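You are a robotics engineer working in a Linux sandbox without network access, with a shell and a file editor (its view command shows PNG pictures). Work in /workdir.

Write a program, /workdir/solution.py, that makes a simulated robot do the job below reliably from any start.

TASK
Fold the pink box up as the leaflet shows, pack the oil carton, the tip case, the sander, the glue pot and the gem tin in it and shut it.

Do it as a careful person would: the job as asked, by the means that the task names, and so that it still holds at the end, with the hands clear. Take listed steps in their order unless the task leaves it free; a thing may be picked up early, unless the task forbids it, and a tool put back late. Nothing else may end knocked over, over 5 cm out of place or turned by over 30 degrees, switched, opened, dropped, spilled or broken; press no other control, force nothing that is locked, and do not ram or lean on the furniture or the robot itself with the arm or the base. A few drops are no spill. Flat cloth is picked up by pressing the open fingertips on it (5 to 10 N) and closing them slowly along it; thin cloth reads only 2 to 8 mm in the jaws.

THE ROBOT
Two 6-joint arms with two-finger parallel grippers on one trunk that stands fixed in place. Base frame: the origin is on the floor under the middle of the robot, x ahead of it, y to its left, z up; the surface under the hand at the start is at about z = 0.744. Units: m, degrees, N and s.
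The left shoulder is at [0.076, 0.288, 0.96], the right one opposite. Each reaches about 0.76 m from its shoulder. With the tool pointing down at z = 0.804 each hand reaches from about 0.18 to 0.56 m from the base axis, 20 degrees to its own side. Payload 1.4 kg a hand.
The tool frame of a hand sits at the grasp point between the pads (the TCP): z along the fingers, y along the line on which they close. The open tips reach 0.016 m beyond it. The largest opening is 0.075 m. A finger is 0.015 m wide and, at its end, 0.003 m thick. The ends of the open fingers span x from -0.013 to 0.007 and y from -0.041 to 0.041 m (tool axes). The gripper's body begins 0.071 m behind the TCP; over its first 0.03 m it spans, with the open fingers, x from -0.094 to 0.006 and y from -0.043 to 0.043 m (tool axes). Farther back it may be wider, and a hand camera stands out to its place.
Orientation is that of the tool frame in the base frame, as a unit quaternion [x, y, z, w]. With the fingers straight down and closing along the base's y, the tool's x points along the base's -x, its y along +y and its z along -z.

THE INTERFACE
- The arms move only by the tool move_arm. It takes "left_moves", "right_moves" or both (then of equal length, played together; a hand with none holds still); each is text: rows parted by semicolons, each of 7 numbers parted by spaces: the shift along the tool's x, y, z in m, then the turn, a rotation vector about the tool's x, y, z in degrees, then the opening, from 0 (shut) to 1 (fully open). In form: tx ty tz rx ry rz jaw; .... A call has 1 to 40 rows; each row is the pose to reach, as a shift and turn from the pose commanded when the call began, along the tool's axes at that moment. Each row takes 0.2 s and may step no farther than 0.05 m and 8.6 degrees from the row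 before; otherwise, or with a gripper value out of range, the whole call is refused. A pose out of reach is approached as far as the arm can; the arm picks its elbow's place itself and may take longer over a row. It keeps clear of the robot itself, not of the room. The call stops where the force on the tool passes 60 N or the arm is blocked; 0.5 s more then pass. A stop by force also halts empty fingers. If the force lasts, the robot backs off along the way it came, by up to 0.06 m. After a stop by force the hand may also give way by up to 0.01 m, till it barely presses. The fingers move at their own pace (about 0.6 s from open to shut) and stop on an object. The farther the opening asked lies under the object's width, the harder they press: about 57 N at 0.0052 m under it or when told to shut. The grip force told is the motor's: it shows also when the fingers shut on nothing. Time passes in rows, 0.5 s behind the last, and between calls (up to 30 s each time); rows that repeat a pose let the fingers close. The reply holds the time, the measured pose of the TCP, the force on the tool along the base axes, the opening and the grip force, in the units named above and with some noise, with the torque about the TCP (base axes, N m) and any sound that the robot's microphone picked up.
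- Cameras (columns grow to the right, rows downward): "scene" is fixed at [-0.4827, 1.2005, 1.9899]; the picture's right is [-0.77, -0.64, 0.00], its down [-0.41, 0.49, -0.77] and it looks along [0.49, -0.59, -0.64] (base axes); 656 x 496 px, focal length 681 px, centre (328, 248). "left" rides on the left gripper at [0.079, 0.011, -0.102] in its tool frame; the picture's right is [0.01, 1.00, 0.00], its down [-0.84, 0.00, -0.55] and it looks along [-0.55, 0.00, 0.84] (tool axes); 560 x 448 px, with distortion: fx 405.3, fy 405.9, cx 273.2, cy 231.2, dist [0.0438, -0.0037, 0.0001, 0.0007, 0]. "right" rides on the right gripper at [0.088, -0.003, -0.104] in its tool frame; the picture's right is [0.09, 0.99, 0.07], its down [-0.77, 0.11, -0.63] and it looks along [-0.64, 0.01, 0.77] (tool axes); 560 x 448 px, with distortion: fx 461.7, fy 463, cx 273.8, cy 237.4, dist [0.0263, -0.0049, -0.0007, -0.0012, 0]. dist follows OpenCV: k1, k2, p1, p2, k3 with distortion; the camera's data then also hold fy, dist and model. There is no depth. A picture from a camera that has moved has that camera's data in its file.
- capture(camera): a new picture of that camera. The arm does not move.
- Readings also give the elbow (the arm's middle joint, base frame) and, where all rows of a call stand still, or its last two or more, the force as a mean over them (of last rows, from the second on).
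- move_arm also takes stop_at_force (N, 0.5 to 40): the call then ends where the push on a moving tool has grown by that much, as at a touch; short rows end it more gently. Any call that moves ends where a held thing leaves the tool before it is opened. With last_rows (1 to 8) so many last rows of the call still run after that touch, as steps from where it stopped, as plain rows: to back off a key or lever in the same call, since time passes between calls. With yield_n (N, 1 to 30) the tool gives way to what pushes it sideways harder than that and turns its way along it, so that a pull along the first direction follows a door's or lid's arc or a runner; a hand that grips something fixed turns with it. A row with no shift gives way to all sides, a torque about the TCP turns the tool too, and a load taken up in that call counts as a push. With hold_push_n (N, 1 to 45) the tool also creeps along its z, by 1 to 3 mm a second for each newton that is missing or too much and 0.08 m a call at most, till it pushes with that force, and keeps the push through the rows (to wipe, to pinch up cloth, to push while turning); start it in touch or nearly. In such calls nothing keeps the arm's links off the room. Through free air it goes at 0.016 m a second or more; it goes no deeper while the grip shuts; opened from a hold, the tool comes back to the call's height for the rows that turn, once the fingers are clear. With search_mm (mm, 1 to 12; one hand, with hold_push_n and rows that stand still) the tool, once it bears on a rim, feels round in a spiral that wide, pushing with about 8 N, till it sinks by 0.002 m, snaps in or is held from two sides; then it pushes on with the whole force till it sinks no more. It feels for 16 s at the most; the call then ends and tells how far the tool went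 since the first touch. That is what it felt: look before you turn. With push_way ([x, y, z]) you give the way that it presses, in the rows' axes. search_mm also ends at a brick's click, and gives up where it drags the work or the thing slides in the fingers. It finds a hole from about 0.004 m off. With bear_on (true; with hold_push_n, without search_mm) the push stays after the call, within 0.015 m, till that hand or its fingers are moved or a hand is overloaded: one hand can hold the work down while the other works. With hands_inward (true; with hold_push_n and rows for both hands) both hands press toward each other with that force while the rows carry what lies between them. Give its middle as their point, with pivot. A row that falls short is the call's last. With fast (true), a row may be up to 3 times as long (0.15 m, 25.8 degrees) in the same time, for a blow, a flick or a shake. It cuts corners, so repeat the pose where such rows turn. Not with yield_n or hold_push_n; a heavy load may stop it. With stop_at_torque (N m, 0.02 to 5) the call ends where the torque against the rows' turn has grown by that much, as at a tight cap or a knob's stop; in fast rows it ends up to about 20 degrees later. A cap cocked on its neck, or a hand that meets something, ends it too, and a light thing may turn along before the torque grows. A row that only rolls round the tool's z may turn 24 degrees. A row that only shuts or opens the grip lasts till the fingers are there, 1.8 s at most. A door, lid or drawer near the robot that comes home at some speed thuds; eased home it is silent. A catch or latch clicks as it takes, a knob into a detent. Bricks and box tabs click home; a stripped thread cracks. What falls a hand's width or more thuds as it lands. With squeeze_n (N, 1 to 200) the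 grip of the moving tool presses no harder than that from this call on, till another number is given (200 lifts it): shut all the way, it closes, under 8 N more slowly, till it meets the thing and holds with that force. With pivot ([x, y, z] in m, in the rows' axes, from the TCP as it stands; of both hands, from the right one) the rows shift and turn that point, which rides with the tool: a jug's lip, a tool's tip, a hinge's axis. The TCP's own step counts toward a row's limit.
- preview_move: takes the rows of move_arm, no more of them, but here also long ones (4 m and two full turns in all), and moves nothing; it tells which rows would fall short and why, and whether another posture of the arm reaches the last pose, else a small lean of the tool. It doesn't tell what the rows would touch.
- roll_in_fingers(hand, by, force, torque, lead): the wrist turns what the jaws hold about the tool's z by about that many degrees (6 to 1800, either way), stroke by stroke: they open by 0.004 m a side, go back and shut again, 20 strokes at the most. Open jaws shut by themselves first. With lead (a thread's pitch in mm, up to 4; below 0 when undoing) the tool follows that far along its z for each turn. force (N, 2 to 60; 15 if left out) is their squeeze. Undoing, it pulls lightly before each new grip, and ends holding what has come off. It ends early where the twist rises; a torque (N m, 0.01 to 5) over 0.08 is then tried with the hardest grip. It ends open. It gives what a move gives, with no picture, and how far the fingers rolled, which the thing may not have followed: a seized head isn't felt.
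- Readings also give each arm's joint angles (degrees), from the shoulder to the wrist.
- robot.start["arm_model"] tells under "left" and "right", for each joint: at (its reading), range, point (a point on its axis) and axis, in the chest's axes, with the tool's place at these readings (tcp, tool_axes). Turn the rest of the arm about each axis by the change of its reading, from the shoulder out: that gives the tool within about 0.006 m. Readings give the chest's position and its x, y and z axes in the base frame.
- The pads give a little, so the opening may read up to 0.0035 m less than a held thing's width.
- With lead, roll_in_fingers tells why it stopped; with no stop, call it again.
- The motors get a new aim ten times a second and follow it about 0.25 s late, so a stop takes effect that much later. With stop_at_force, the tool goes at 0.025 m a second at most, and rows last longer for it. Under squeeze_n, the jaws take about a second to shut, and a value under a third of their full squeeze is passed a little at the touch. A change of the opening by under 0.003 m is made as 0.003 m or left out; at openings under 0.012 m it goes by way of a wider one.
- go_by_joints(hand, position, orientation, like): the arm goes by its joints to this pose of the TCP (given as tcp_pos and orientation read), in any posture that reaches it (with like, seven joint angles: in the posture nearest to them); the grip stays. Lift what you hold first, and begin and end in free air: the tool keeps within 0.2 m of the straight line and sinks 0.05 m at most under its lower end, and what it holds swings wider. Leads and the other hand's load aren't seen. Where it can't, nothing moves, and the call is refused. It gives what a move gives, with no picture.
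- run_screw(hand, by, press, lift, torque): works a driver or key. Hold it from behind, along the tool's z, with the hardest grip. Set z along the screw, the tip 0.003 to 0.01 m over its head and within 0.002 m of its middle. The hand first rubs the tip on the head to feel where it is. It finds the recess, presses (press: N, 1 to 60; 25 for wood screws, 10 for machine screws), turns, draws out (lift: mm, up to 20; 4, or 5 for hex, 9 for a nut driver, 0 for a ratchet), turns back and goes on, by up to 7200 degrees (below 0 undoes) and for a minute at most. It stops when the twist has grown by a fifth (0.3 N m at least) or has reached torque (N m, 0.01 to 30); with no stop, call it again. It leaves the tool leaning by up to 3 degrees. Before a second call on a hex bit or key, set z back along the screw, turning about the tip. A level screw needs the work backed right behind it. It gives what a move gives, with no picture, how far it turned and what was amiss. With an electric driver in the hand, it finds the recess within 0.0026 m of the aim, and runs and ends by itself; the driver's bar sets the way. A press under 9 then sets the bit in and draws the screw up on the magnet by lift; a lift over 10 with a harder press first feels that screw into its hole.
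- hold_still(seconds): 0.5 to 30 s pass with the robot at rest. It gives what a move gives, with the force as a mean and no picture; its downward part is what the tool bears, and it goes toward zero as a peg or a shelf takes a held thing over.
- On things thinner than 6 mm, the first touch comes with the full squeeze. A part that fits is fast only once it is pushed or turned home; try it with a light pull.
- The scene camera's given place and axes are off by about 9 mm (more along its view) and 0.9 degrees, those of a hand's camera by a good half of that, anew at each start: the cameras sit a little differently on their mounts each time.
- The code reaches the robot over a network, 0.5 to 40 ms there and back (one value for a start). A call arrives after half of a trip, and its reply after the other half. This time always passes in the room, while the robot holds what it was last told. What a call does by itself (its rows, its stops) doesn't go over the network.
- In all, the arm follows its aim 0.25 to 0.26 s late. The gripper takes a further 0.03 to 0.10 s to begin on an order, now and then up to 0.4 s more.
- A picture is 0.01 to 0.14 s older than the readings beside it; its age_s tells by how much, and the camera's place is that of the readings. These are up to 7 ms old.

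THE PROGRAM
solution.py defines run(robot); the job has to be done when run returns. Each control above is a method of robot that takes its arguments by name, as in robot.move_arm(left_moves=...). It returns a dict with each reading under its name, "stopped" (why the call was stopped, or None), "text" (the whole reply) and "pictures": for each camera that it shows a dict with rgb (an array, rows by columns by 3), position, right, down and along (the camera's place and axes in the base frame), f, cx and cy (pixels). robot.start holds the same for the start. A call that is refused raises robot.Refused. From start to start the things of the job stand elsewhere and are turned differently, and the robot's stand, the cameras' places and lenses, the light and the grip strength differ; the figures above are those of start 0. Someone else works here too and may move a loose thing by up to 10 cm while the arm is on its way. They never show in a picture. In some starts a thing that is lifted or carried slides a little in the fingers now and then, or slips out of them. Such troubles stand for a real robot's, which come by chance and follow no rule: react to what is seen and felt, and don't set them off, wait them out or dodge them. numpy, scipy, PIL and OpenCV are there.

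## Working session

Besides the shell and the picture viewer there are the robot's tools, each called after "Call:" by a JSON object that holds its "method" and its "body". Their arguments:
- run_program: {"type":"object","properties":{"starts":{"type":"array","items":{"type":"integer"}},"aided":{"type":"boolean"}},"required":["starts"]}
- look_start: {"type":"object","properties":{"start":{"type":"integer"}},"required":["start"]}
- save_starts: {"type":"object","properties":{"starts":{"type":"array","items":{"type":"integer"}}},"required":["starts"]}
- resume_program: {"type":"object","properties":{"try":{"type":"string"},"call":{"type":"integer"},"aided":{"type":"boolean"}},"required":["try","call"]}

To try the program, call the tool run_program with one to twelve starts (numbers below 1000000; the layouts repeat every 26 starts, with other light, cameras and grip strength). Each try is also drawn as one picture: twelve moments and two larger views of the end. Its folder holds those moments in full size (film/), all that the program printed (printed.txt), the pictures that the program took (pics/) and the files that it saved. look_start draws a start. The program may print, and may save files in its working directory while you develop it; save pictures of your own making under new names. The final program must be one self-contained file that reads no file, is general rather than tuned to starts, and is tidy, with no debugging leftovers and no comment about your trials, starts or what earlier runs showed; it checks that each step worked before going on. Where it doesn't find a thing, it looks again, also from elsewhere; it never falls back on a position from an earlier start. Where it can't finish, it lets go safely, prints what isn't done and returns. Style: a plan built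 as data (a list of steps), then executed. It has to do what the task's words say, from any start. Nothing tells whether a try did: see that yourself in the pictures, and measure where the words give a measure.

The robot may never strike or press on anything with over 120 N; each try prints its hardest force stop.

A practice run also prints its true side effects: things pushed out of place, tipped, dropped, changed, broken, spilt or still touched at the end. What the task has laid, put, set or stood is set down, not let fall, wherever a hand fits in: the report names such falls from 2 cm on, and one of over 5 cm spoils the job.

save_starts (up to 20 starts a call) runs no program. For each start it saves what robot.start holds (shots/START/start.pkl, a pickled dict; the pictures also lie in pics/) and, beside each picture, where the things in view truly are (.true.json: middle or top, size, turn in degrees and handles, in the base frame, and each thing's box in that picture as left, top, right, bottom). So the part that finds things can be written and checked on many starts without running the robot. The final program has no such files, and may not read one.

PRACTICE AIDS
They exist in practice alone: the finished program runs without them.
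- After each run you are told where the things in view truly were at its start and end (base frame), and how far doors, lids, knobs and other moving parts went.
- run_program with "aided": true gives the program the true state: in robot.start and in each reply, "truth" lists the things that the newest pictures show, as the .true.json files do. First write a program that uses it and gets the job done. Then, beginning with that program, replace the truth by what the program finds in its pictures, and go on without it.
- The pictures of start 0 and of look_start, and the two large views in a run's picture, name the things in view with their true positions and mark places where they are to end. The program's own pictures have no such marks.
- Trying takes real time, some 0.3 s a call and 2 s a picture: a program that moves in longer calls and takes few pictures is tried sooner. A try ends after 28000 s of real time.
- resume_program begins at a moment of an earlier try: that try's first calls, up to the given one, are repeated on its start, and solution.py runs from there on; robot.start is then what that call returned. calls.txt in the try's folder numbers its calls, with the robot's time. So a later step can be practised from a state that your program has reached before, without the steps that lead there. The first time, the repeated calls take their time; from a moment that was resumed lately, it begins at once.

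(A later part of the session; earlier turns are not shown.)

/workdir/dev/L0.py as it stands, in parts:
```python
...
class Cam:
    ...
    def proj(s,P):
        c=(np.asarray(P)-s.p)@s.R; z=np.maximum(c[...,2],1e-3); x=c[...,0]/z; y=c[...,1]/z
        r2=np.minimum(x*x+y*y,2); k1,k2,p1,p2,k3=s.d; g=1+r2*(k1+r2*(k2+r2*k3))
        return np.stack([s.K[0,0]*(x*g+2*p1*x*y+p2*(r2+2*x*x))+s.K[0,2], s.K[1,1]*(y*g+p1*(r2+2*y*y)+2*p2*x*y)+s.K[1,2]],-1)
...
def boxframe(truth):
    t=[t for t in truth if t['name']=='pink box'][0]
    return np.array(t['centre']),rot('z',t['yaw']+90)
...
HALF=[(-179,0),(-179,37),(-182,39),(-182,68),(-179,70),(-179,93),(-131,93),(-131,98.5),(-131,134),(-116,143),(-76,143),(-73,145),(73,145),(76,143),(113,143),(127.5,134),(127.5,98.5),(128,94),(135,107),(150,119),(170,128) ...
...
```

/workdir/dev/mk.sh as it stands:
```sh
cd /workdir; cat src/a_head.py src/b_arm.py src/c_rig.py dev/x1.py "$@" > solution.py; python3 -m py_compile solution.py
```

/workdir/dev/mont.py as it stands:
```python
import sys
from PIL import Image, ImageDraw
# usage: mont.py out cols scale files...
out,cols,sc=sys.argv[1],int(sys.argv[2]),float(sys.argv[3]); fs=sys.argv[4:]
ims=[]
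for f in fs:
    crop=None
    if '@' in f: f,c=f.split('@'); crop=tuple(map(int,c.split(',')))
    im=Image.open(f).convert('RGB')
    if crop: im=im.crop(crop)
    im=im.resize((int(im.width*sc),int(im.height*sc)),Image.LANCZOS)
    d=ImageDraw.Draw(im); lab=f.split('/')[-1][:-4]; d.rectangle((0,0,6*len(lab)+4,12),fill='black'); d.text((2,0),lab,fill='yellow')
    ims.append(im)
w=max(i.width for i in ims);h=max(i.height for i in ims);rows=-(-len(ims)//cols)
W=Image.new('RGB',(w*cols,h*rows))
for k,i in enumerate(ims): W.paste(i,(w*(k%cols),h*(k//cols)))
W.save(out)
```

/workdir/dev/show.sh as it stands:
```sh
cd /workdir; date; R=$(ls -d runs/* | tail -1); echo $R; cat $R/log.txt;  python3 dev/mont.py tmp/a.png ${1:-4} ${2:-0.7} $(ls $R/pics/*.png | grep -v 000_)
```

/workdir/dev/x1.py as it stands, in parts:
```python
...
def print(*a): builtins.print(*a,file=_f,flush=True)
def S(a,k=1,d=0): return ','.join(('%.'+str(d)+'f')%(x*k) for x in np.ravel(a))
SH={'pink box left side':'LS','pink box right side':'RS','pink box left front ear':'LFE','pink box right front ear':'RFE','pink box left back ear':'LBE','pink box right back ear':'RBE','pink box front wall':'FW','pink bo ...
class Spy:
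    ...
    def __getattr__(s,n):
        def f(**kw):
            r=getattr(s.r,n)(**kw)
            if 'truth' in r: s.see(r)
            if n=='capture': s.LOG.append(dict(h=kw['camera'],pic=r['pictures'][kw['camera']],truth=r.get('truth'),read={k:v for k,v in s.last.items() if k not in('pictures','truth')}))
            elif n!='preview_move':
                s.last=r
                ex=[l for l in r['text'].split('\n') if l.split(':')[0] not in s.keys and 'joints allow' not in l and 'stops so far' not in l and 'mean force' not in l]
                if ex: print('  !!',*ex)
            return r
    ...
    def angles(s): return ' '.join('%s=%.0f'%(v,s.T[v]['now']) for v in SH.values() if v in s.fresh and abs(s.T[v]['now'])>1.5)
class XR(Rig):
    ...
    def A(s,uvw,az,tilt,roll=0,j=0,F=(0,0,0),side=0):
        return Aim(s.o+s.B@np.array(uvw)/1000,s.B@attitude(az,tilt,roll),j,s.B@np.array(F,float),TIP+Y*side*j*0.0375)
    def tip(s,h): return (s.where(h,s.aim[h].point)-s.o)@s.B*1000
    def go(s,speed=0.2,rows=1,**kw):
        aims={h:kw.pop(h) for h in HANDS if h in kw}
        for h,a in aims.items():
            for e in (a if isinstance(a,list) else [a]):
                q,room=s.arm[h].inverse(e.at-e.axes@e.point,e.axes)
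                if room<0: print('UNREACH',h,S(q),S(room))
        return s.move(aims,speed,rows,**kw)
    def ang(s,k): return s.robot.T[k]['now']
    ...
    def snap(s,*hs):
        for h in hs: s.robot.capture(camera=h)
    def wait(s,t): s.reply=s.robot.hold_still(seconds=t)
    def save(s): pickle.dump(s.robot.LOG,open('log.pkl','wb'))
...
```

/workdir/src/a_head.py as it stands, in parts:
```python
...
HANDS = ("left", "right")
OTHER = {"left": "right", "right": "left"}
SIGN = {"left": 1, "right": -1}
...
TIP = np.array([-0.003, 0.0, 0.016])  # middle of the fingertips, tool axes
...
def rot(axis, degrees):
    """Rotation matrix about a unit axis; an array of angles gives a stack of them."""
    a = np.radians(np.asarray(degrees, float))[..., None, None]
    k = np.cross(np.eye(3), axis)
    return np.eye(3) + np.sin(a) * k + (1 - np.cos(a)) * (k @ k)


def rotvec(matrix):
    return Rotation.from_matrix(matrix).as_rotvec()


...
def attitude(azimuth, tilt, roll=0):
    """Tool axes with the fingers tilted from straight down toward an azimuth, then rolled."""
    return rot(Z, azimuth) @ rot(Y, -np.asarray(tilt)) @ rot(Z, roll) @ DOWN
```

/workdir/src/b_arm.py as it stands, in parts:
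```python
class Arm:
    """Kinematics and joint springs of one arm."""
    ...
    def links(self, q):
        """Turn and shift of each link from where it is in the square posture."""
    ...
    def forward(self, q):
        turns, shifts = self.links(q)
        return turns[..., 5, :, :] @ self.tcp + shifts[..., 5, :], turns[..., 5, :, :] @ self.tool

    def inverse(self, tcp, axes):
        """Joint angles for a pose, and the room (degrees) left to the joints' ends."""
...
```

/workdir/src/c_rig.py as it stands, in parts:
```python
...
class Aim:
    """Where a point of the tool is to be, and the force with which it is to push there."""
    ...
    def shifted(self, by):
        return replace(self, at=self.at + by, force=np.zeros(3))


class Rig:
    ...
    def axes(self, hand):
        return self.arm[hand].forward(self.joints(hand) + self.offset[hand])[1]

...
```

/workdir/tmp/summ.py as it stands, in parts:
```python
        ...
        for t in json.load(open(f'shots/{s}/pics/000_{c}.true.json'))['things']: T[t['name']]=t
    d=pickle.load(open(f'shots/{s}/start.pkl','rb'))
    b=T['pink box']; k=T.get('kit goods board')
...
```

```bash
cd /workdir && cat > tmp/top.py <<'EOF'
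import sys; sys.path.insert(0,'dev')
from L0 import *
import glob
tiles=[]
res=0.0035
for s in range(26):
    st=pickle.load(open(f'shots/{s}/start.pkl','rb')); T={}
    for f in glob.glob(f'shots/{s}/pics/*.true.json'): T.update({t['name']:t for t in json.load(open(f))['things']})
    x,y=np.meshgrid(np.arange(0.9,0.0,-res),np.arange(0.6,-0.45,-res),indexing='ij')
    z=T['pink box']['centre'][2] if 'pink box' in T else 0.742
    P=np.stack([x,y,0*x+z],-1); im=None
    for c in ('scene','right','left'):
        cam=Cam(st['pictures'][c]); px=cam.proj(P).astype(np.float32)
        a=cv2.remap(cam.rgb,px[...,0],px[...,1],cv2.INTER_AREA)
        if im is None: im=a
        else:
            ok=(px[...,0]>1)&(px[...,0]<558)&(px[...,1]>1)&(px[...,1]<446)&((a.max(2)>80)|(px[...,1]<200)); im[ok]=a[ok]
    im=im.copy()
    def pix(p): return (int((0.6-p[1])/res),int((0.9-p[0])/res))
    for xx in (0.2,0.4,0.6): cv2.line(im,pix((xx,0.6)),pix((xx,-0.45)),(0,255,255),1)
    cv2.line(im,pix((0,0)),pix((0.9,0)),(0,255,255),1)
    if 'pink box' in T:
        o,B=boxframe(list(T.values())); pts=[(u,v) for u,v in HALF]+[(u,-v) for u,v in HALF[::-1]]
        cv2.polylines(im,[np.array([pix(o+B@[u/1000,v/1000,0]) for u,v in pts])],True,(255,0,0),1)
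    cv2.putText(im,str(s),(3,20),0,0.7,(255,255,0),2); tiles.append(im)
tiles+=[0*im]*4
Image.fromarray(np.vstack([np.hstack(tiles[i:i+6]) for i in range(0,30,6)])).save('tmp/a.png')
EOF
python3 tmp/top.py
```

```text
(no output)
```

View /workdir/tmp/a.png

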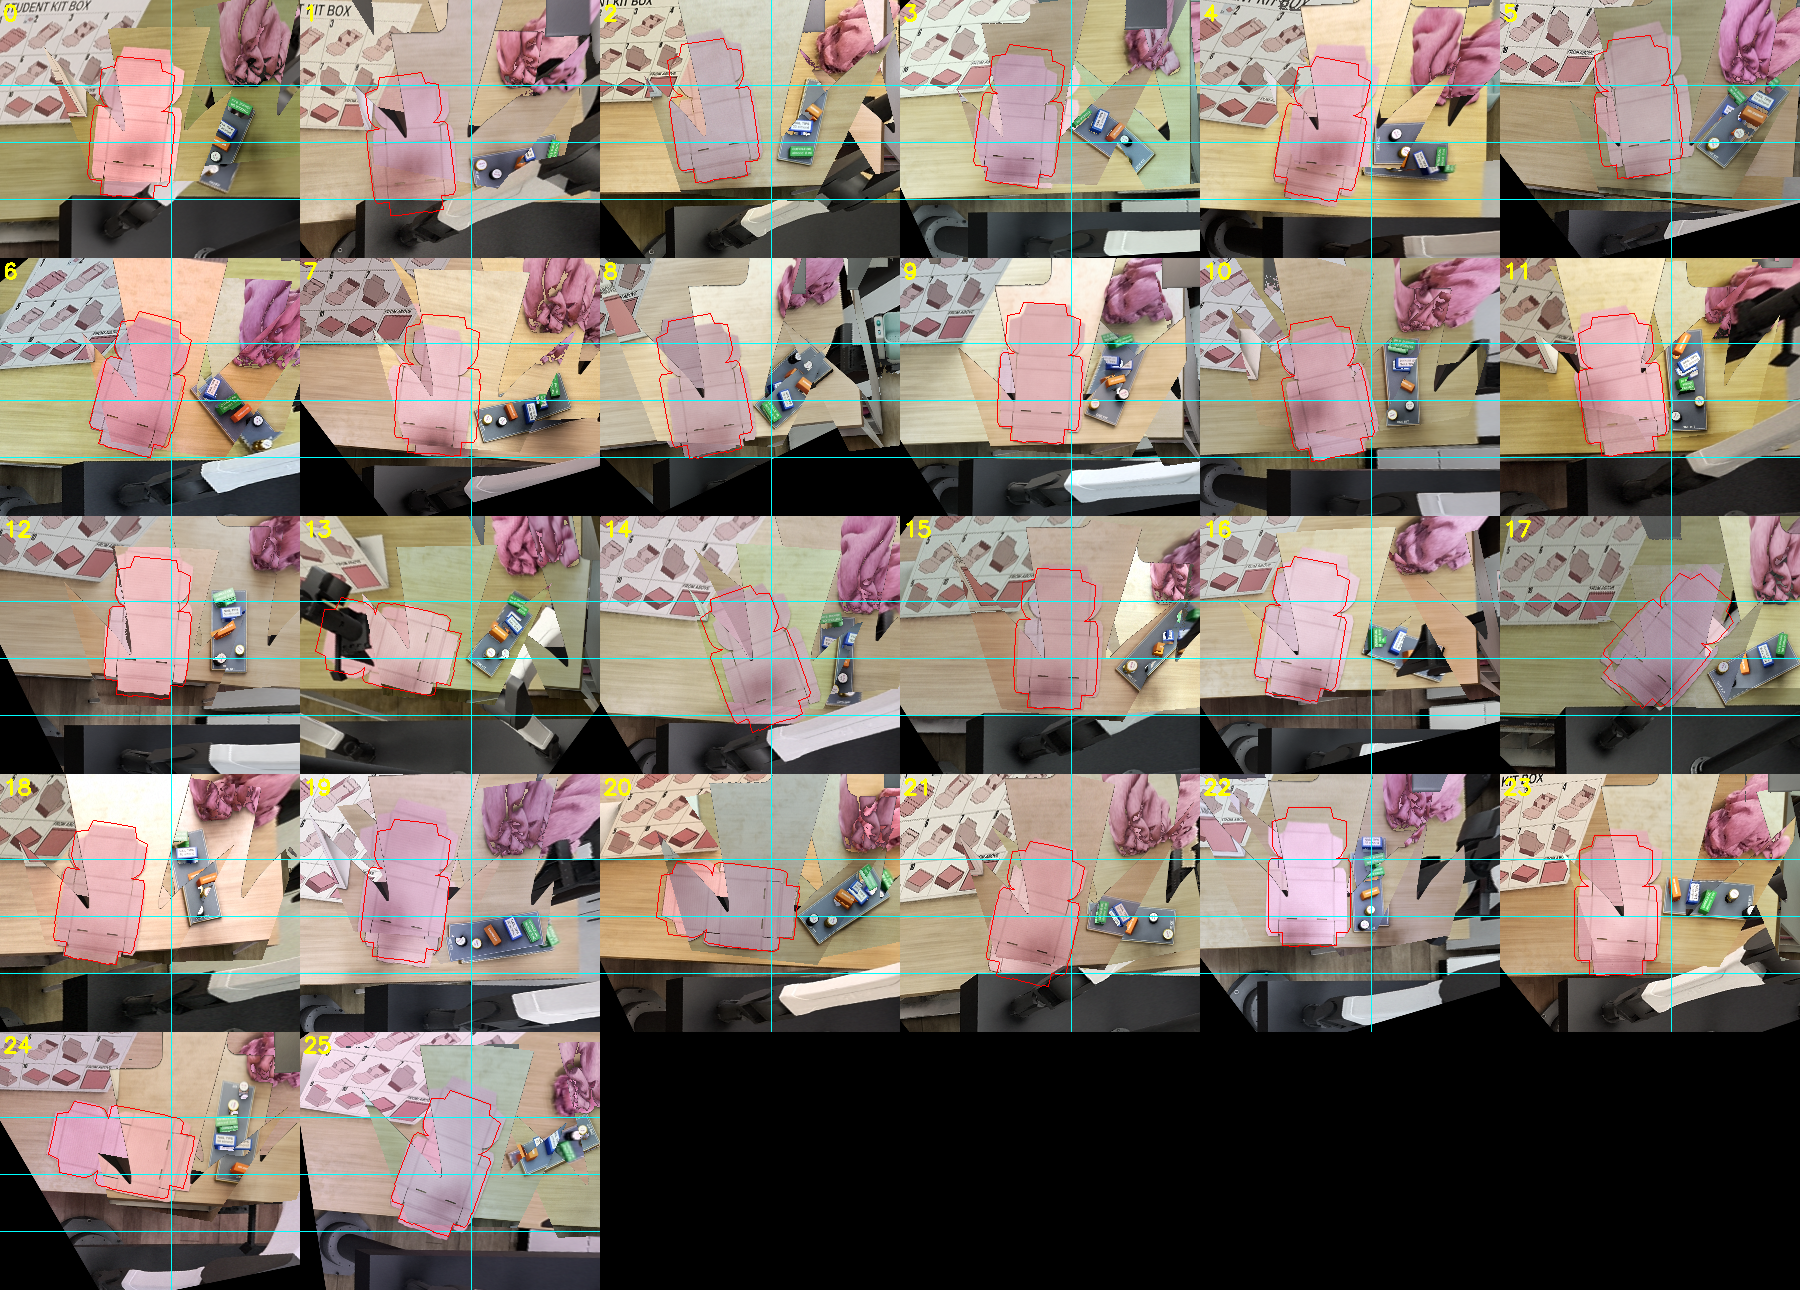

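```bash
cd /workdir && cat > dev/e7.py <<'EOF'
def rows(b,h,poses,jaw):
    o,ax=b.sent[h]
    return '; '.join(' '.join('%.5f'%v for v in (*(p-o)@ax,*np.degrees(rotvec(ax.T@r)),jaw)) for p,r in poses)
def run(robot):
    b=XR(robot); rng=np.random.default_rng(0)
    b.go(left=Aim(np.array([0.36,0.22,0.92]),attitude(-80,75,0),1),right=Aim(np.array([0.36,-0.06,0.78]),attitude(0,0,0),1))
    b.go(left=Aim(np.array([0.36,0.22,1.0]),attitude(-85,105,0),1))
    for roll,j in ((0,1),(90,1),(90,0),(-45,0)):
        b.go(right=Aim(np.array([0.36,-0.08,0.78]),attitude(0,0,roll),j),rows=6); b.snap('left','scene')
    b.go(left=Aim(np.array([0.36,0.3,0.9]),attitude(0,10,0),0),right=Aim(np.array([0.36,-0.05,0.8]),attitude(30,10,0),0))
    p,r=b.sent['left']; t=time.time()
    for k in range(2):
        rep=robot.preview_move(left_moves=rows(b,'left',[(p+np.array([0,-0.01*i,-0.1*k]),r) for i in range(40)],0))
        print(rep.keys(),rep['text'][:900],time.time()-t)
    b.save()
EOF
bash dev/mk.sh dev/e7.py
```

```text
(no output)
```

Call:
{"method": "run_program", "body": {"starts": [15], "aided": true}}

```text
start 15: the program ran to its end; ended at 20 s after 17 calls; force stops 0; side effects: none; picture: runs/019_start15/film.png
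truly, at the start (base frame, m): pink box middle [0.407, 0.054, 0.741], turned -92.0 degrees; oil carton middle [0.534, -0.373, 0.757], turned 80.0 degrees; pink box inside top [0.409, 0.054, 0.742], turned -92.0 degrees; tip case middle [0.472, -0.321, 0.756], turned 96.0 degrees; sander middle [0.426, -0.288, 0.757], turned 80.0 degrees; glue pot middle [0.368, -0.253, 0.757], turned 171.0 degrees; gem tin middle [0.367, -0.18, 0.758], turned -13.0 degrees; pink box wall top middle [0.279, 0.059, 0.741], turned to -0.0 degrees (shut 90.0, open 0.0); pink box inner wall middle [0.252, 0.06, 0.741], turned to 0.0 degrees (shut 90.0, open 0.0); pink box front wall middle [0.307, 0.058, 0.741], turned to -0.0 degrees (shut 90.0, open 0.0); pink box right front ear middle [0.301, -0.063, 0.741], turned to -0.0 degrees (shut 90.0, open 0.0); kit goods board middle [0.444, -0.285, 0.744], turned -131.0 degrees; pink box right side middle [0.403, -0.066, 0.741], turned to 0.0 degrees (shut 90.0, open 0.0); pink box left front ear middle [0.309, 0.178, 0.741], turned to -0.0 degrees (shut 90.0, open 0.0); pink box left side middle [0.412, 0.175, 0.741], turned to 0.0 degrees (shut 90.0, open 0.0); pink box back wall middle [0.508, 0.051, 0.741], turned to -0.0 degrees (shut 90.0, open 0.0)
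truly, at the end (base frame, m): pink box middle [0.407, 0.054, 0.741], turned -92.0 degrees; pink box inside top [0.409, 0.054, 0.742], turned -92.0 degrees; tip case middle [0.472, -0.321, 0.756], turned 96.0 degrees; sander middle [0.426, -0.288, 0.757], turned 80.0 degrees; glue pot middle [0.368, -0.253, 0.757], turned 171.0 degrees; gem tin middle [0.367, -0.18, 0.758], turned -13.0 degrees; pink box right side middle [0.403, -0.066, 0.741], turned to 0.0 degrees (shut 90.0, open 0.0); pink box right front ear middle [0.301, -0.063, 0.741], turned to -0.0 degrees (shut 90.0, open 0.0); pink box front wall middle [0.307, 0.058, 0.741], turned to -0.0 degrees (shut 90.0, open 0.0); pink box wall top middle [0.279, 0.059, 0.741], turned to -0.0 degrees (shut 90.0, open 0.0); pink box right back ear middle [0.503, -0.07, 0.741], turned to 0.0 degrees (shut 90.0, open 0.0); pink box inner wall middle [0.252, 0.06, 0.741], turned to 0.0 degrees (shut 90.0, open 0.0); pink box back wall middle [0.508, 0.051, 0.741], turned to -0.0 degrees (shut 90.0, open 0.0); pink box left front ear middle [0.309, 0.178, 0.741], turned to -0.0 degrees (shut 90.0, open 0.0); pink box left side middle [0.412, 0.175, 0.741], turned to 0.0 degrees (shut 90.0, open 0.0); kit goods board middle [0.444, -0.285, 0.744], turned -131.0 degrees
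truly, parts that move: pink box wall top turns from 90 (shut) to 0 (open) degrees: -0 at the start, -0 to -0 on the way, -0 at the end; pink box inner wall turns from 90 (shut) to 0 (open) degrees: 0 at the start, 0 to 0 on the way, 0 at the end; pink box front wall turns from 90 (shut) to 0 (open) degrees: -0 at the start, -0 to -0 on the way, -0 at the end; pink box right front ear turns from 90 (shut) to 0 (open) degrees: -0 at the start, -0 to -0 on the way, -0 at the end; pink box right side turns from 90 (shut) to 0 (open) degrees: 0 at the start, 0 to 0 on the way, 0 at the end; pink box left front ear turns from 90 (shut) to 0 (open) degrees: -0 at the start, -0 to -0 on the way, -0 at the end; pink box left side turns from 90 (shut) to 0 (open) degrees: 0 at the start, 0 to 0 on the way, 0 at the end; pink box back wall turns from 90 (shut) to 0 (open) degrees: -0 at the start, -0 to -0 on the way, -0 at the end
```

```bash
cd /workdir && bash dev/show.sh 4 0.75
```

```text
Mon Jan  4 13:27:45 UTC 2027
runs/019_start15
UNREACH left -20,45,113,-203,21,137 -115
  !! left hand out of reach, approached as far as the arm can: row 5 (row 5: joint 4 at its end (1 is at the shoulder); short by 0.016 m and 6.0 degrees)
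dict_keys(['stopped', 'text', 'left hand would fall short', 'truth', 'pictures']) left hand would fall short: row 24, 25, 26, 27, 28, 29, 30, 31, 32, 33, 34, 35, 36, 37, 38, 39, 40 (row 24: the arm would meet the other arm; short by 0.01 m and 0.0 degrees; no clear posture reaches the last pose from here) 0.17283010482788086
dict_keys(['stopped', 'text', 'left hand would fall short', 'truth', 'pictures']) left hand would fall short: row 22, 23, 24, 25, 26, 27, 28, 29, 30, 31, 32, 33, 34, 35, 36, 37, 38, 39, 40 (row 22: the arm would meet the other arm; short by 0.012 m and 0.0 degrees; no clear posture reaches the last pose from here) 0.35636115074157715
```

View /workdir/tmp/a.png

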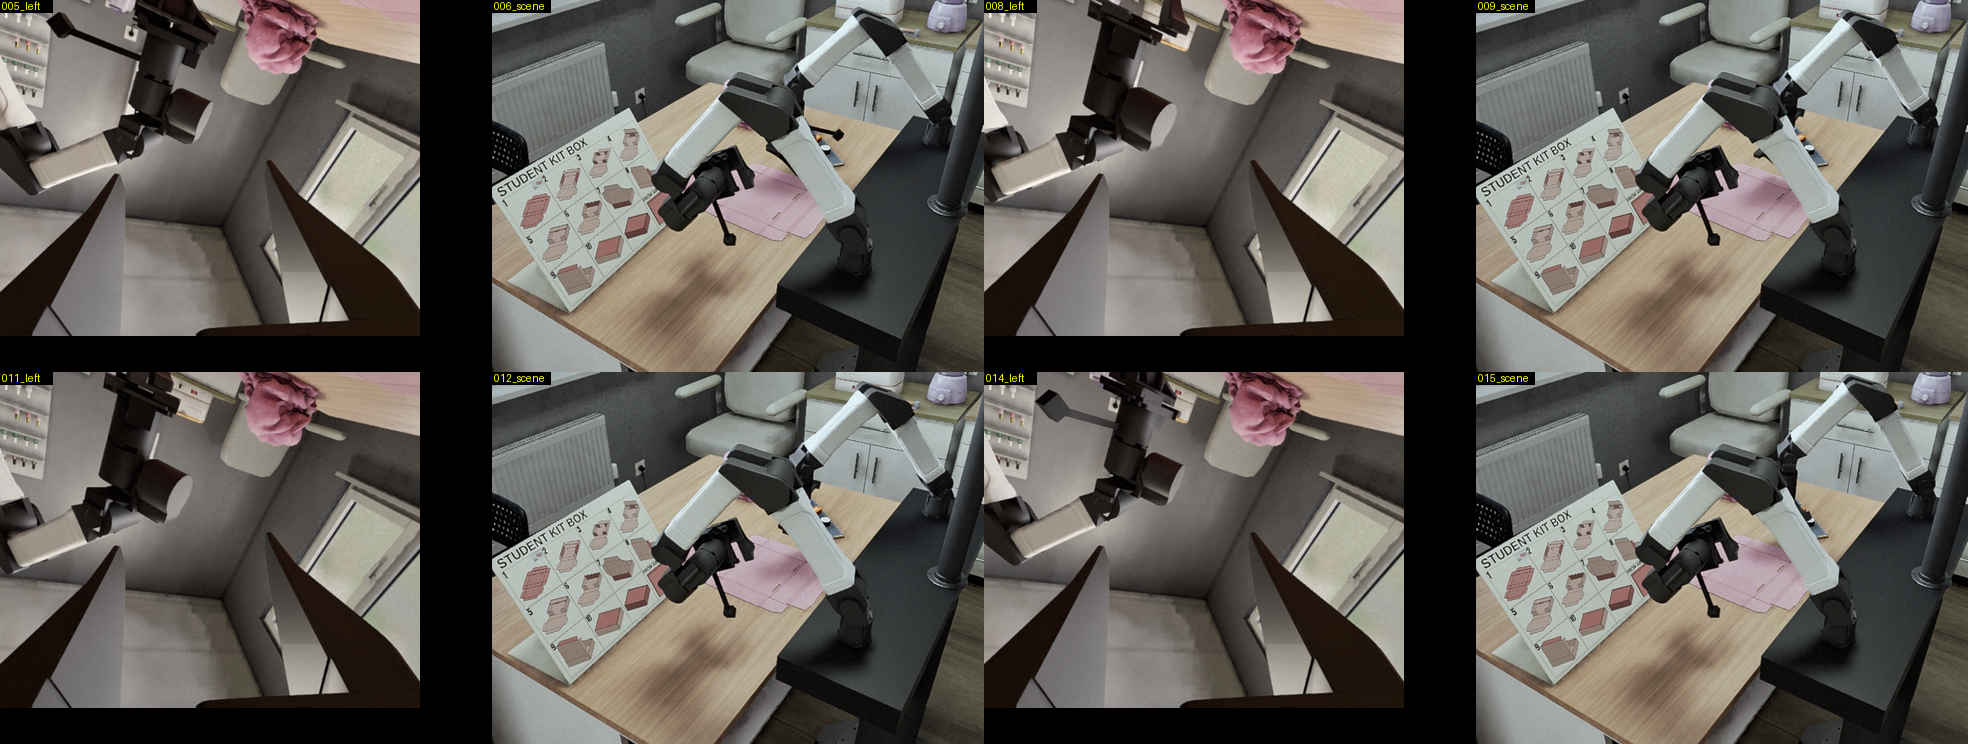

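```bash
cd /workdir && python3 - <<'EOF'
s=open('dev/e7.py').read()
s=s[:s.index('def run')]+'''import re
def run(robot):
    b=XR(robot); rng=np.random.default_rng(0)
    b.go(left=Aim(np.array([0.38,0.14,0.83]),attitude(-88,48,0),1),right=Aim(np.array([0.36,-0.1,0.78]),attitude(0,0,0),1))
    for roll,j in ((0,1),(90,1),(90,0),(-80,0)):
        b.go(right=Aim(np.array([0.36,-0.08,0.77]),attitude(0,0,roll),j),rows=6); b.snap('left')
    b.save(); D=[]
    def rnd(h,at):
        while 1:
            a=Aim(at,attitude(-SIGN[h]*rng.uniform(0,100),rng.uniform(-10,60),rng.uniform(-130,130)),rng.choice([0,1]))
            q,room=b.arm[h].inverse(a.at-a.axes@TIP,a.axes)
            if room>3: return a,q
    for i in range(16):
        h='left' if i%2 else 'right'; o=OTHER[h]
        a,q=rnd(o,np.array([0.38,0,0.84])); far=np.array([0.38,SIGN[h]*0.3,0.88]); jaw=rng.choice([0,1])
        b.go(**{o:[Aim(a.at,attitude(-SIGN[o]*30,10),1),a],h:Aim(far,attitude(-SIGN[h]*20,10),jaw)},speed=0.3)
        for k in range(25):
            end=a.at+[rng.uniform(-0.12,0.12),-SIGN[h]*0.03,rng.uniform(-0.03,0.07)]
            while 1:
                e,_=rnd(h,end); P=end+np.linspace(0.273,0,40)[:,None]*[0,SIGN[h],0]-e.axes@TIP
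                Q,room=b.arm[h].inverse(P,np.broadcast_to(e.axes,(40,3,3)))
                if room.min()>1: break
            t=robot.preview_move(**{h+'_moves':rows(b,h,[(p,e.axes) for p in P],jaw)})['text']
            D.append(dict(h=h,qo=b.arm[o].inverse(*b.sent[o])[0],jo=a.jaw,j=jaw,Q=Q,t=t))
    pickle.dump(D,open('clear.pkl','wb'))
'''
open('dev/e7.py','w').write(s)
EOF
bash dev/mk.sh dev/e7.py
```

```text
(no output)
```

Call:
{"method": "run_program", "body": {"starts": [15], "aided": true}}

```text
start 15: the program ran to its end; ended at 96 s after 425 calls; force stops 0; side effects: none; picture: runs/020_start15/film.png
truly, at the start (base frame, m): pink box middle [0.407, 0.054, 0.741], turned -92.0 degrees; oil carton middle [0.534, -0.373, 0.757], turned 80.0 degrees; pink box inside top [0.409, 0.054, 0.742], turned -92.0 degrees; tip case middle [0.472, -0.321, 0.756], turned 96.0 degrees; sander middle [0.426, -0.288, 0.757], turned 80.0 degrees; glue pot middle [0.368, -0.253, 0.757], turned 171.0 degrees; gem tin middle [0.367, -0.18, 0.758], turned -13.0 degrees; pink box wall top middle [0.279, 0.059, 0.741], turned to -0.0 degrees (shut 90.0, open 0.0); pink box inner wall middle [0.252, 0.06, 0.741], turned to 0.0 degrees (shut 90.0, open 0.0); pink box front wall middle [0.307, 0.058, 0.741], turned to -0.0 degrees (shut 90.0, open 0.0); pink box right front ear middle [0.301, -0.063, 0.741], turned to -0.0 degrees (shut 90.0, open 0.0); kit goods board middle [0.444, -0.285, 0.744], turned -131.0 degrees; pink box right side middle [0.403, -0.066, 0.741], turned to 0.0 degrees (shut 90.0, open 0.0); pink box left front ear middle [0.309, 0.178, 0.741], turned to -0.0 degrees (shut 90.0, open 0.0); pink box left side middle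 [0.412, 0.175, 0.741], turned to 0.0 degrees (shut 90.0, open 0.0); pink box back wall middle [0.508, 0.051, 0.741], turned to -0.0 degrees (shut 90.0, open 0.0)
truly, at the end (base frame, m): pink box middle [0.407, 0.054, 0.741], turned -92.0 degrees; oil carton middle [0.534, -0.373, 0.757], turned 80.0 degrees; pink box inside top [0.409, 0.054, 0.742], turned -92.0 degrees; tip case middle [0.472, -0.321, 0.756], turned 96.0 degrees; sander middle [0.426, -0.288, 0.757], turned 80.0 degrees; glue pot middle [0.368, -0.253, 0.757], turned 171.0 degrees; gem tin middle [0.367, -0.18, 0.758], turned -13.0 degrees; pink box right side middle [0.403, -0.066, 0.741], turned to 0.0 degrees (shut 90.0, open 0.0); pink box right front ear middle [0.301, -0.063, 0.741], turned to -0.0 degrees (shut 90.0, open 0.0); pink box front wall middle [0.307, 0.058, 0.741], turned to -0.0 degrees (shut 90.0, open 0.0); pink box wall top middle [0.279, 0.059, 0.741], turned to -0.0 degrees (shut 90.0, open 0.0); pink box inner wall middle [0.252, 0.06, 0.741], turned to 0.0 degrees (shut 90.0, open 0.0); pink box right back ear middle [0.503, -0.07, 0.741], turned to 0.0 degrees (shut 90.0, open 0.0); pink box back wall middle [0.508, 0.051, 0.741], turned to -0.0 degrees (shut 90.0, open 0.0); pink box left side middle [0.412, 0.175, 0.741], turned to 0.0 degrees (shut 90.0, open 0.0); pink box left front ear middle [0.309, 0.178, 0.741], turned to -0.0 degrees (shut 90.0, open 0.0)
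truly, parts that move: pink box wall top turns from 90 (shut) to 0 (open) degrees: -0 at the start, -0 to -0 on the way, -0 at the end; pink box inner wall turns from 90 (shut) to 0 (open) degrees: 0 at the start, 0 to 0 on the way, 0 at the end; pink box front wall turns from 90 (shut) to 0 (open) degrees: -0 at the start, -0 to -0 on the way, -0 at the end; pink box right front ear turns from 90 (shut) to 0 (open) degrees: -0 at the start, -0 to -0 on the way, -0 at the end; pink box right side turns from 90 (shut) to 0 (open) degrees: 0 at the start, 0 to 0 on the way, 0 at the end; pink box left front ear turns from 90 (shut) to 0 (open) degrees: -0 at the start, -0 to -0 on the way, -0 at the end; pink box left side turns from 90 (shut) to 0 (open) degrees: 0 at the start, 0 to 0 on the way, 0 at the end; pink box back wall turns from 90 (shut) to 0 (open) degrees: -0 at the start, -0 to -0 on the way, -0 at the end
```

```bash
cd /workdir && cat > tmp/hand.py <<'EOF'
import sys; sys.path.insert(0,'dev')
from L0 import *
import glob
R=sorted(glob.glob('runs/*'))[-1]; print(open(R+'/log.txt').read()[:1500])
L=pickle.load(open(R+'/log.pkl','rb')); tiles=[]
for k,e in enumerate(L):
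    cam=Cam(e['pic']); p=np.array(e['read']['right_tcp_pos']); A=Rot.from_quat(e['read']['right_orientation']).as_matrix()
    a,z=np.meshgrid(np.arange(-0.12,0.12,0.0005),np.arange(-0.26,0.04,0.0005))
    P=np.stack([a,0*a,z] if k==0 else [0*a-0.035,a,z],-1)@A.T+p
    px=cam.proj(P).astype(np.float32); im=cv2.remap(cam.rgb,px[...,0],px[...,1],cv2.INTER_CUBIC)
    im=(255*(im/255.)**0.6).astype(np.uint8)
    for i in range(0,600,40): im[i,::3]=(0,255,0) if i!=520 else (255,0,0); cv2.putText(im,str(i//2-260),(0,i),0,0.35,(255,255,0))
    for i in range(0,480,40): im[::3,i]=(0,255,0) if i!=240 else (255,0,0); cv2.putText(im,str(i//2-120),(i,595),0,0.35,(255,255,0))
    tiles.append(im)
Image.fromarray(np.hstack(tiles)).save('tmp/a.png')
EOF
python3 tmp/hand.py
```

```text
(no output)
```

View /workdir/tmp/a.png

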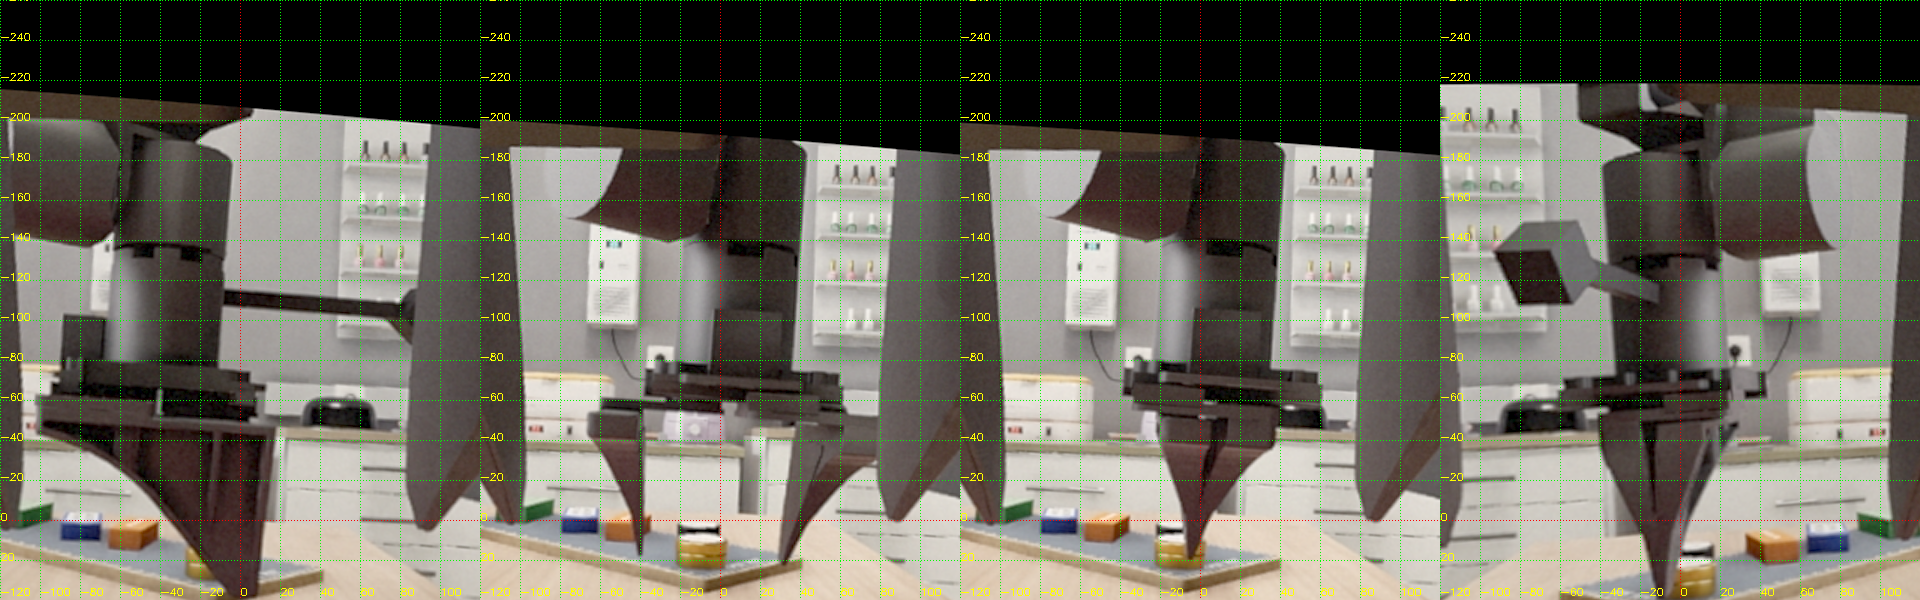

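```bash
cd /workdir
cat > dev/S.py <<'EOF'
import glob,pickle,json,re,sys
for _f in sorted(glob.glob('/workdir/src/*.py')): exec(compile(open(_f).read(),_f,'exec'))
from PIL import Image
np.set_printoptions(precision=3, suppress=True, linewidth=200)
def start(s): return pickle.load(open(f'/workdir/shots/{s}/start.pkl','rb'))
def truth(s):
    T={}
    for f in glob.glob(f'/workdir/shots/{s}/pics/*.true.json'): T.update({t['name']:t for t in json.load(open(f))['things']})
    return T
EOF
cat > tmp/cl.py <<'EOF'
import sys; sys.path.insert(0,'dev')
from S import *
import collections
st=start(15); arm={h:Arm(st,h) for h in HANDS}
print(arm['left'].points,arm['left'].tcp,arm['left'].tool)
D=pickle.load(open('runs/020_start15/clear.pkl','rb'))
print(collections.Counter(re.sub(r'[\d.]+','',(re.search(r'\(row \d+: ([^;]*)',d['t']) or [0,d['t'][:40]])[1]) for d in D))
EOF
python3 tmp/cl.py
```

```text
[[0.06  0.3   0.919]
 [0.08  0.3   0.96 ]
 [0.08  0.3   1.224]
 [0.325 0.3   1.284]
 [0.399 0.3   1.324]
 [0.434 0.3   1.284]] [0.565 0.3   1.24 ] [[-0.  0.  1.]
 [-0.  1. -0.]
 [-1. -0. -0.]]
Counter({'the arm would meet the other arm': 263, 'every row is in reach': 131, "the arm would meet the robot's body": 6})
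```

```bash
cd /workdir && cat >> tmp/cl.py <<'EOF'
def balls(a,q,j):
    turns,shifts=a.links(q); tcp,ax=a.forward(q); out=[];R=[];N=[]
    def T(n,p,r): out.append(tcp+ax@(np.array(p)/1000)); R.append(r/1000); N.append(n)
    def L(n,k,p,r): out.append(turns[...,k,:,:]@p+shifts[...,k,:]); R.append(r/1000); N.append(n)
    for s in (1,-1):
        y=j*37.5
        T('tip',(-3,s*(y+2),9),8); T('f2',(-10,s*(y+3),-10),14); T('f3',(-12,s*(y+6),-35),17);T('f3',(-38,s*(y+6),-40),17); T('f4',(-72,s*(y+6),-56),18)
        for x in (-10,-44,-76): T('plate',(x,s*28,-66),19)
    for z in (-95,-130,-165): T('mot',(-44,0,z),31)
    T('cam',(90,0,-113),22); T('rod',(40,0,-112),8)
    e,w=a.points[2],a.points[3]
    L('j5',3,w+[0.074,0,0.055],35); L('j5b',3,w+[0.03,0,0.04],25); L('j4',2,w,38)
    for s in (0.25,0.45,0.65,0.82): L('fore',2,w+s*np.array([-0.245,0,0]),30)
    L('elb',2,e,55)
    return np.stack(out,-2),np.array(R),N
res=collections.defaultdict(list); free=[]
for d in D:
    A,ra,N=balls(arm[d['h']],d['Q'],d['j']); B,rb,_=balls(arm[OTHER[d['h']]],d['qo'],d['jo'])
    G=np.linalg.norm(A[:,:,None]-B,axis=-1)-ra[:,None]-rb
    m=re.search(r'\(row (\d+): the arm would meet the other',d['t'])
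    if m:
        k=int(m[1])-1
        if k==0: continue
        i,j=np.unravel_index(G[k].argmin(),G[k].shape); res[tuple(sorted((N[i],N[j])))].append(round(G[k].min()*1000+3.5))
    elif 'every' in d['t']: free.append(round(G.min()*1000))
for k,v in sorted(res.items()): print(k,sorted(v))
print(sorted(free)[:30])
EOF
python3 tmp/cl.py | tail -n +10
```

```text
('cam', 'cam') [-8, -6, -3]
('cam', 'f3') [-13, 1]
('cam', 'f4') [-24, -15, -11]
('cam', 'j4') [6]
('cam', 'j5') [-23, -20, -19, -19, -11, -10, -9, -8, -8, -7, -7, -5, -4, -4, -2, 1, 10]
('cam', 'mot') [-33, -32, -32, -30, -27, -23, -23, -23, -23, -23, -22, -22, -22, -21, -21, -20, -20, -20, -19, -19, -18, -16, -15, -14, -10, -9]
('cam', 'plate') [-22, -22, -20, -20, -20, -19, -12, -11, -9, -9, -8, -7, -3, 6]
('cam', 'rod') [3]
('elb', 'j5') [40]
('f2', 'f3') [-16]
('f2', 'f4') [-18, -17, -3, -1]
('f2', 'mot') [-20, -16, -13]
('f2', 'plate') [-20, -19, -19, -17, -13, -13, 1]
('f2', 'tip') [-14, -2]
('f3', 'f3') [-21, -16, -12, -4, 3]
('f3', 'f4') [-25, -17, -10, -10, -6]
('f3', 'mot') [-26, -25, -21, -21, -20, -19]
('f3', 'plate') [-31, -29, -25, -22, -22, -21, -20, -19, -19, -19, -18, -18, -17, -16, -16, -16, -12, -12, -11, -10, -10, -9, -8, -8, -7, -6, -5, -4, -4, -2, 3, 3, 5, 7, 7, 8]
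('f3', 'rod') [-3]
('f4', 'f4') [-27, -19, -15, 3]
('f4', 'j5') [3, 8, 13, 16, 17, 19, 21]
('f4', 'mot') [-29, -27, -22, -18, -16, -9, -7, 2, 3, 4]
('f4', 'plate') [-23, -23, -22, -20, -17, -15, -15, -15, -13, -12, -12, -10, -9, -7, -5, -3, -2, -1, -1, 8, 13]
('f4', 'rod') [-7]
('j4', 'j5') [20, 23, 26]
('j5', 'j5') [1, 3, 5, 5, 5, 7, 8, 12, 13, 14, 14, 17, 17]
('j5', 'j5b') [11]
('j5', 'mot') [21, 24, 25]
('j5', 'plate') [-8, -1, -1, 2, 5, 9, 10, 11, 12, 14, 17, 17]
('mot', 'plate') [-35, -29, -29, -26, -26, -22, -15, 1, 1, 11, 20]
('mot', 'rod') [-20]
('plate', 'plate') [-26, -26, -24, -24, -24, -22, -21, -20, -20, -20, -19, -18, -16, -16, -15, -14, -13, -12, -10, -7, -4, -4, -4, -4, 0, 2, 3, 3, 6, 7, 10, 13, 17]
('plate', 'rod') [-18, -13, -7, -2]
('plate', 'tip') [-17]
[-47, -40, -40, -36, -36, -35, -34, -34, -34, -34, -33, -33, -33, -33, -33, -33, -33, -32, -32, -32, -31, -31, -31, -30, -30, -29, -29, -29, -29, -29]
```

```bash
cd /workdir
cat > src/d_box.py <<'EOF'


def mirrored(outline):
    return [(u, -v) for u, v in outline[::-1]]


def make_panels():
    """The blank's panels: parent, a point of the crease, the way out from it, and the outline.

    Flat coordinates: u toward the lid, v to the left, from the middle of the floor."""
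    across = {
        "floor": (None, 0, 1, [(76.7, 96.5), (-76.5, 96.5)]),
        "front wall": ("floor", -76.5, -1, [(-76.5, 96.5), (-124.5, 96.5)]),
        "wall top": ("front wall", -124.5, -1, [(-124.5, 94.5), (-131.2, 94.5)]),
        "inner wall": ("wall top", -131.2, -1, [(-131.2, 93), (-179, 93), (-179, 70), (-182, 68),
                                                (-182, 39), (-179, 37)]),
        "back wall": ("floor", 76.7, 1, [(125, 96.5), (76.7, 96.5)]),
        "lid": ("back wall", 125, 1, [(268, 92), (125, 92)]),
        "flap": ("lid", 268, 1, [(306, 74), (268, 84)]),
    }
    panels = {name: (parent, u * X, way * X, half + mirrored(half))
              for name, (parent, u, way, half) in across.items()}
    paired = {
        "side": ("floor", 96.5 * Y, Y, [(73.3, 96.5), (73.3, 145), (-73.3, 145), (-73.3, 96.5)]),
        "front ear": ("side", -73.3 * X, -X, [(-73.3, 98.5), (-73.3, 143), (-116, 143), (-131, 134), (-131, 98.5)]),
        "back ear": ("side", 73.3 * X, X, [(127.5, 98.5), (127.5, 134), (113, 143), (73.3, 143), (73.3, 98.5)]),
        "wing": ("lid", 92 * Y, Y, [(264, 92), (252, 129), (170, 129), (150, 119), (135, 107), (128, 92)]),
    }
    for hand, sign in SIGN.items():
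        flip = np.array([1, sign, 1])
        for name, (parent, crease, way, outline) in paired.items():
            panels[f"{hand} {name}"] = (f"{hand} {parent}" if parent in paired else parent, crease * flip,
                                        way * flip, outline if sign > 0 else mirrored(outline))
    return {name: Panel(parent, crease / 1000, way, np.pad(outline, ((0, 0), (0, 1))) / 1000)
            for name, (parent, crease, way, outline) in panels.items()}


@dataclass
class Panel:
    parent: str
    crease: np.ndarray
    way: np.ndarray
    outline: np.ndarray


PANELS = make_panels()
CARD = 0.003


@dataclass
class Box:
    """Where the box lies (middle of its floor, heading of the lid) and how far each crease is folded."""

    origin: np.ndarray
    turn: float
    angles: dict = field(default_factory=lambda: dict.fromkeys(PANELS, 0.0))

    def folded(self, angles):
        return replace(self, angles={**self.angles, **angles})

    def frame(self, name):
        """Turn and shift that take a panel's flat coordinates to the base frame."""
        panel = PANELS[name]
        if panel.parent is None:
            return rot(Z, self.turn), self.origin
        turn, shift = self.frame(panel.parent)
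        after = turn @ rot(np.cross(panel.way, Z), self.angles[name])
        return after, shift + (turn - after) @ panel.crease

    def place(self, name, flat):
        turn, shift = self.frame(name)
        return np.asarray(flat) @ turn.T + shift

    def distance(self, points, names=PANELS):
        """Distance of each point from the nearest of these panels."""
        nearest = np.full(points.shape[:-1], 1.0)
        for name in names:
            turn, shift = self.frame(name)
            flat, outline = (points - shift) @ turn, PANELS[name].outline
            nearest = np.minimum(nearest, np.linalg.norm(flat - np.clip(flat, outline.min(0), outline.max(0)), axis=-1))
        return nearest - CARD / 2
EOF
cat > dev/x2.py <<'EOF'
LONG={v:k.replace('pink box ','').replace('lid wing','wing').replace('lid flap','flap') for k,v in SH.items()}
def tbox(b):
    b.frame(); T=b.robot.T
    return Box(b.o+0.0015*Z,T['pink box']['yaw']+90).folded({LONG[k]:T[k]['now'] for k in LONG if k in T})
def up(b,h,dz=0.08):
    a=b.aim[h]; b.go(**{h:[replace(a,force=0*Z),a.shifted(dz*Z)]})
def hold(b,h,u,v,az,tilt,roll,N=20,w=2,over=80):
    b.go(**{h:[b.A([u,v,w+over],az,tilt,roll),b.A([u,v,w+15],az,tilt,roll)]})
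    b.go(**{h:b.A([u,v,w],az,tilt,roll,F=[0,0,-3])},speed=0.04)
    b.go(**{h:b.A(b.tip(h),az,tilt,roll,F=[0,0,-N])}); b.rep('hold',[h])
def lift(b,h,FH,tl=12):
    sg=SIGN[h]; o=OTHER[h]; hd=b.aim[o]; b.frame()
    def Q(v,w,fv=0,fw=0,t=tl,j=1): return b.A([0,sg*v,w],-90*sg,t,90*sg,j,[0,-sg*fv,fw],sg)
    def H(f): return replace(hd,force=hd.force+b.B@[0,sg*f,0])
    b.go(**{h:[Q(152,70),Q(152,15)]}); b.go(**{h:Q(152,0,0,-3)},speed=0.04); w0=b.tip(h)[2]
    b.go(**{h:[Q(146,w0,1,-0.7),Q(142,w0,2.5,-0.7),Q(142,w0,5,-1.5),Q(142,w0,9,-2),Q(142,w0,FH,-2)],o:[H(0),H(0),H(2),H(5),H(FH-5)]},rows=3); b.rep('pushed',[h]); v0=abs(b.tip(h)[1])
    b.go(**{h:[Q(v0-48+48*np.cos(np.radians(th)),w0+48*np.sin(np.radians(th)),f,2-th/15) for th,f in ((10,FH),(20,FH),(30,FH),(40,FH),(50,FH-2))]},speed=0.04); b.rep('lifted',[h])
    b.go(**{h:[replace(b.aim[h],force=0*Z),Q(165,45,0,0,30)],o:H(0)},speed=0.1)
    b.go(**{h:[Q(160,8,0,0,30,0),Q(155,6,0,0,30,0)]},speed=0.08,rows=3); b.rep('off',[h])
def arc(b,k,flat,ths,axes,f,j=0,point=TIP,also={}):
    box=tbox(b).folded(also); out=[]
    for th in ths:
        s=box.folded({LONG[k]:th}); out.append(Aim(s.place(LONG[k],np.array(flat)/1000),axes,j,s.frame(LONG[k])[0][:,2]*f,point))
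    return out
EOF
cat > dev/e8.py <<'EOF'
def side(b,h):
    sg=SIGN[h]; k=h[0].upper()+'S'; lift(b,h,14); ax=b.aim[h].axes
    if b.ang(k)<12: raise Failed
    b.go(**{h:arc(b,k,[0,sg*133,-4],[15],ax,0)+arc(b,k,[0,sg*133,-4],[45,70,90,110,130],ax,5)},speed=0.06); b.wait(5); b.rep('peak',[h])
    b.go(**{h:arc(b,k,[0,sg*135,-4],[110,85,60],ax,0)},speed=0.08); up(b,h); up(b,OTHER[h]); b.rep('rest',[])
def ear(b,k,peak=150):
    sg=1 if k[0]=='L' else -1; e=1 if k[1]=='B' else -1; h='left'; ax=b.B@attitude(0,5*e,0); p=[e*110,sg*122,-5]
    a=arc(b,k,p,[-30],ax,0)[0]
    b.go(left=[a.shifted(0.06*Z),a])
    b.go(left=arc(b,k,p,[0,30,60,90,120,peak],ax,1.5),speed=0.06); b.wait(3); b.rep(k+' peak',[h])
    b.go(left=arc(b,k,p,[125,100,75],ax,0),speed=0.08); up(b,h,0.06); b.rep('rest',[])
def run(robot):
    b=XR(robot); A=b.A
    b.go(right=A([0,-170,100],0,0,0),left=A([0,60,100],0,0)); b.snap('scene')
    hold(b,'left',0,0,-90,25,90,25); b.snap('right','scene'); side(b,'right')
    b.go(left=A([0,200,100],0,0))
    hold(b,'right',0,0,70,45,-70,20); b.snap('left','scene'); side(b,'left')
    b.snap('left','scene')
    hold(b,'right',160,-40,60,55,-80,12); b.snap('scene')
    ear(b,'LFE'); ear(b,'RFE')
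    b.go(left=A([0,150,100],0,0)); up(b,'right',0.1); b.snap('left','scene')
    hold(b,'right',-150,-50,90,50,-90,12); b.snap('scene')
    ear(b,'LBE'); ear(b,'RBE')
    b.go(left=A([0,100,120],0,0)); up(b,'right',0.1); b.go(right=A([0,-250,120],0,0)); b.snap('left','scene')
EOF
bash dev/mk.sh src/d_box.py dev/x2.py dev/e8.py
```

```text
(no output)
```

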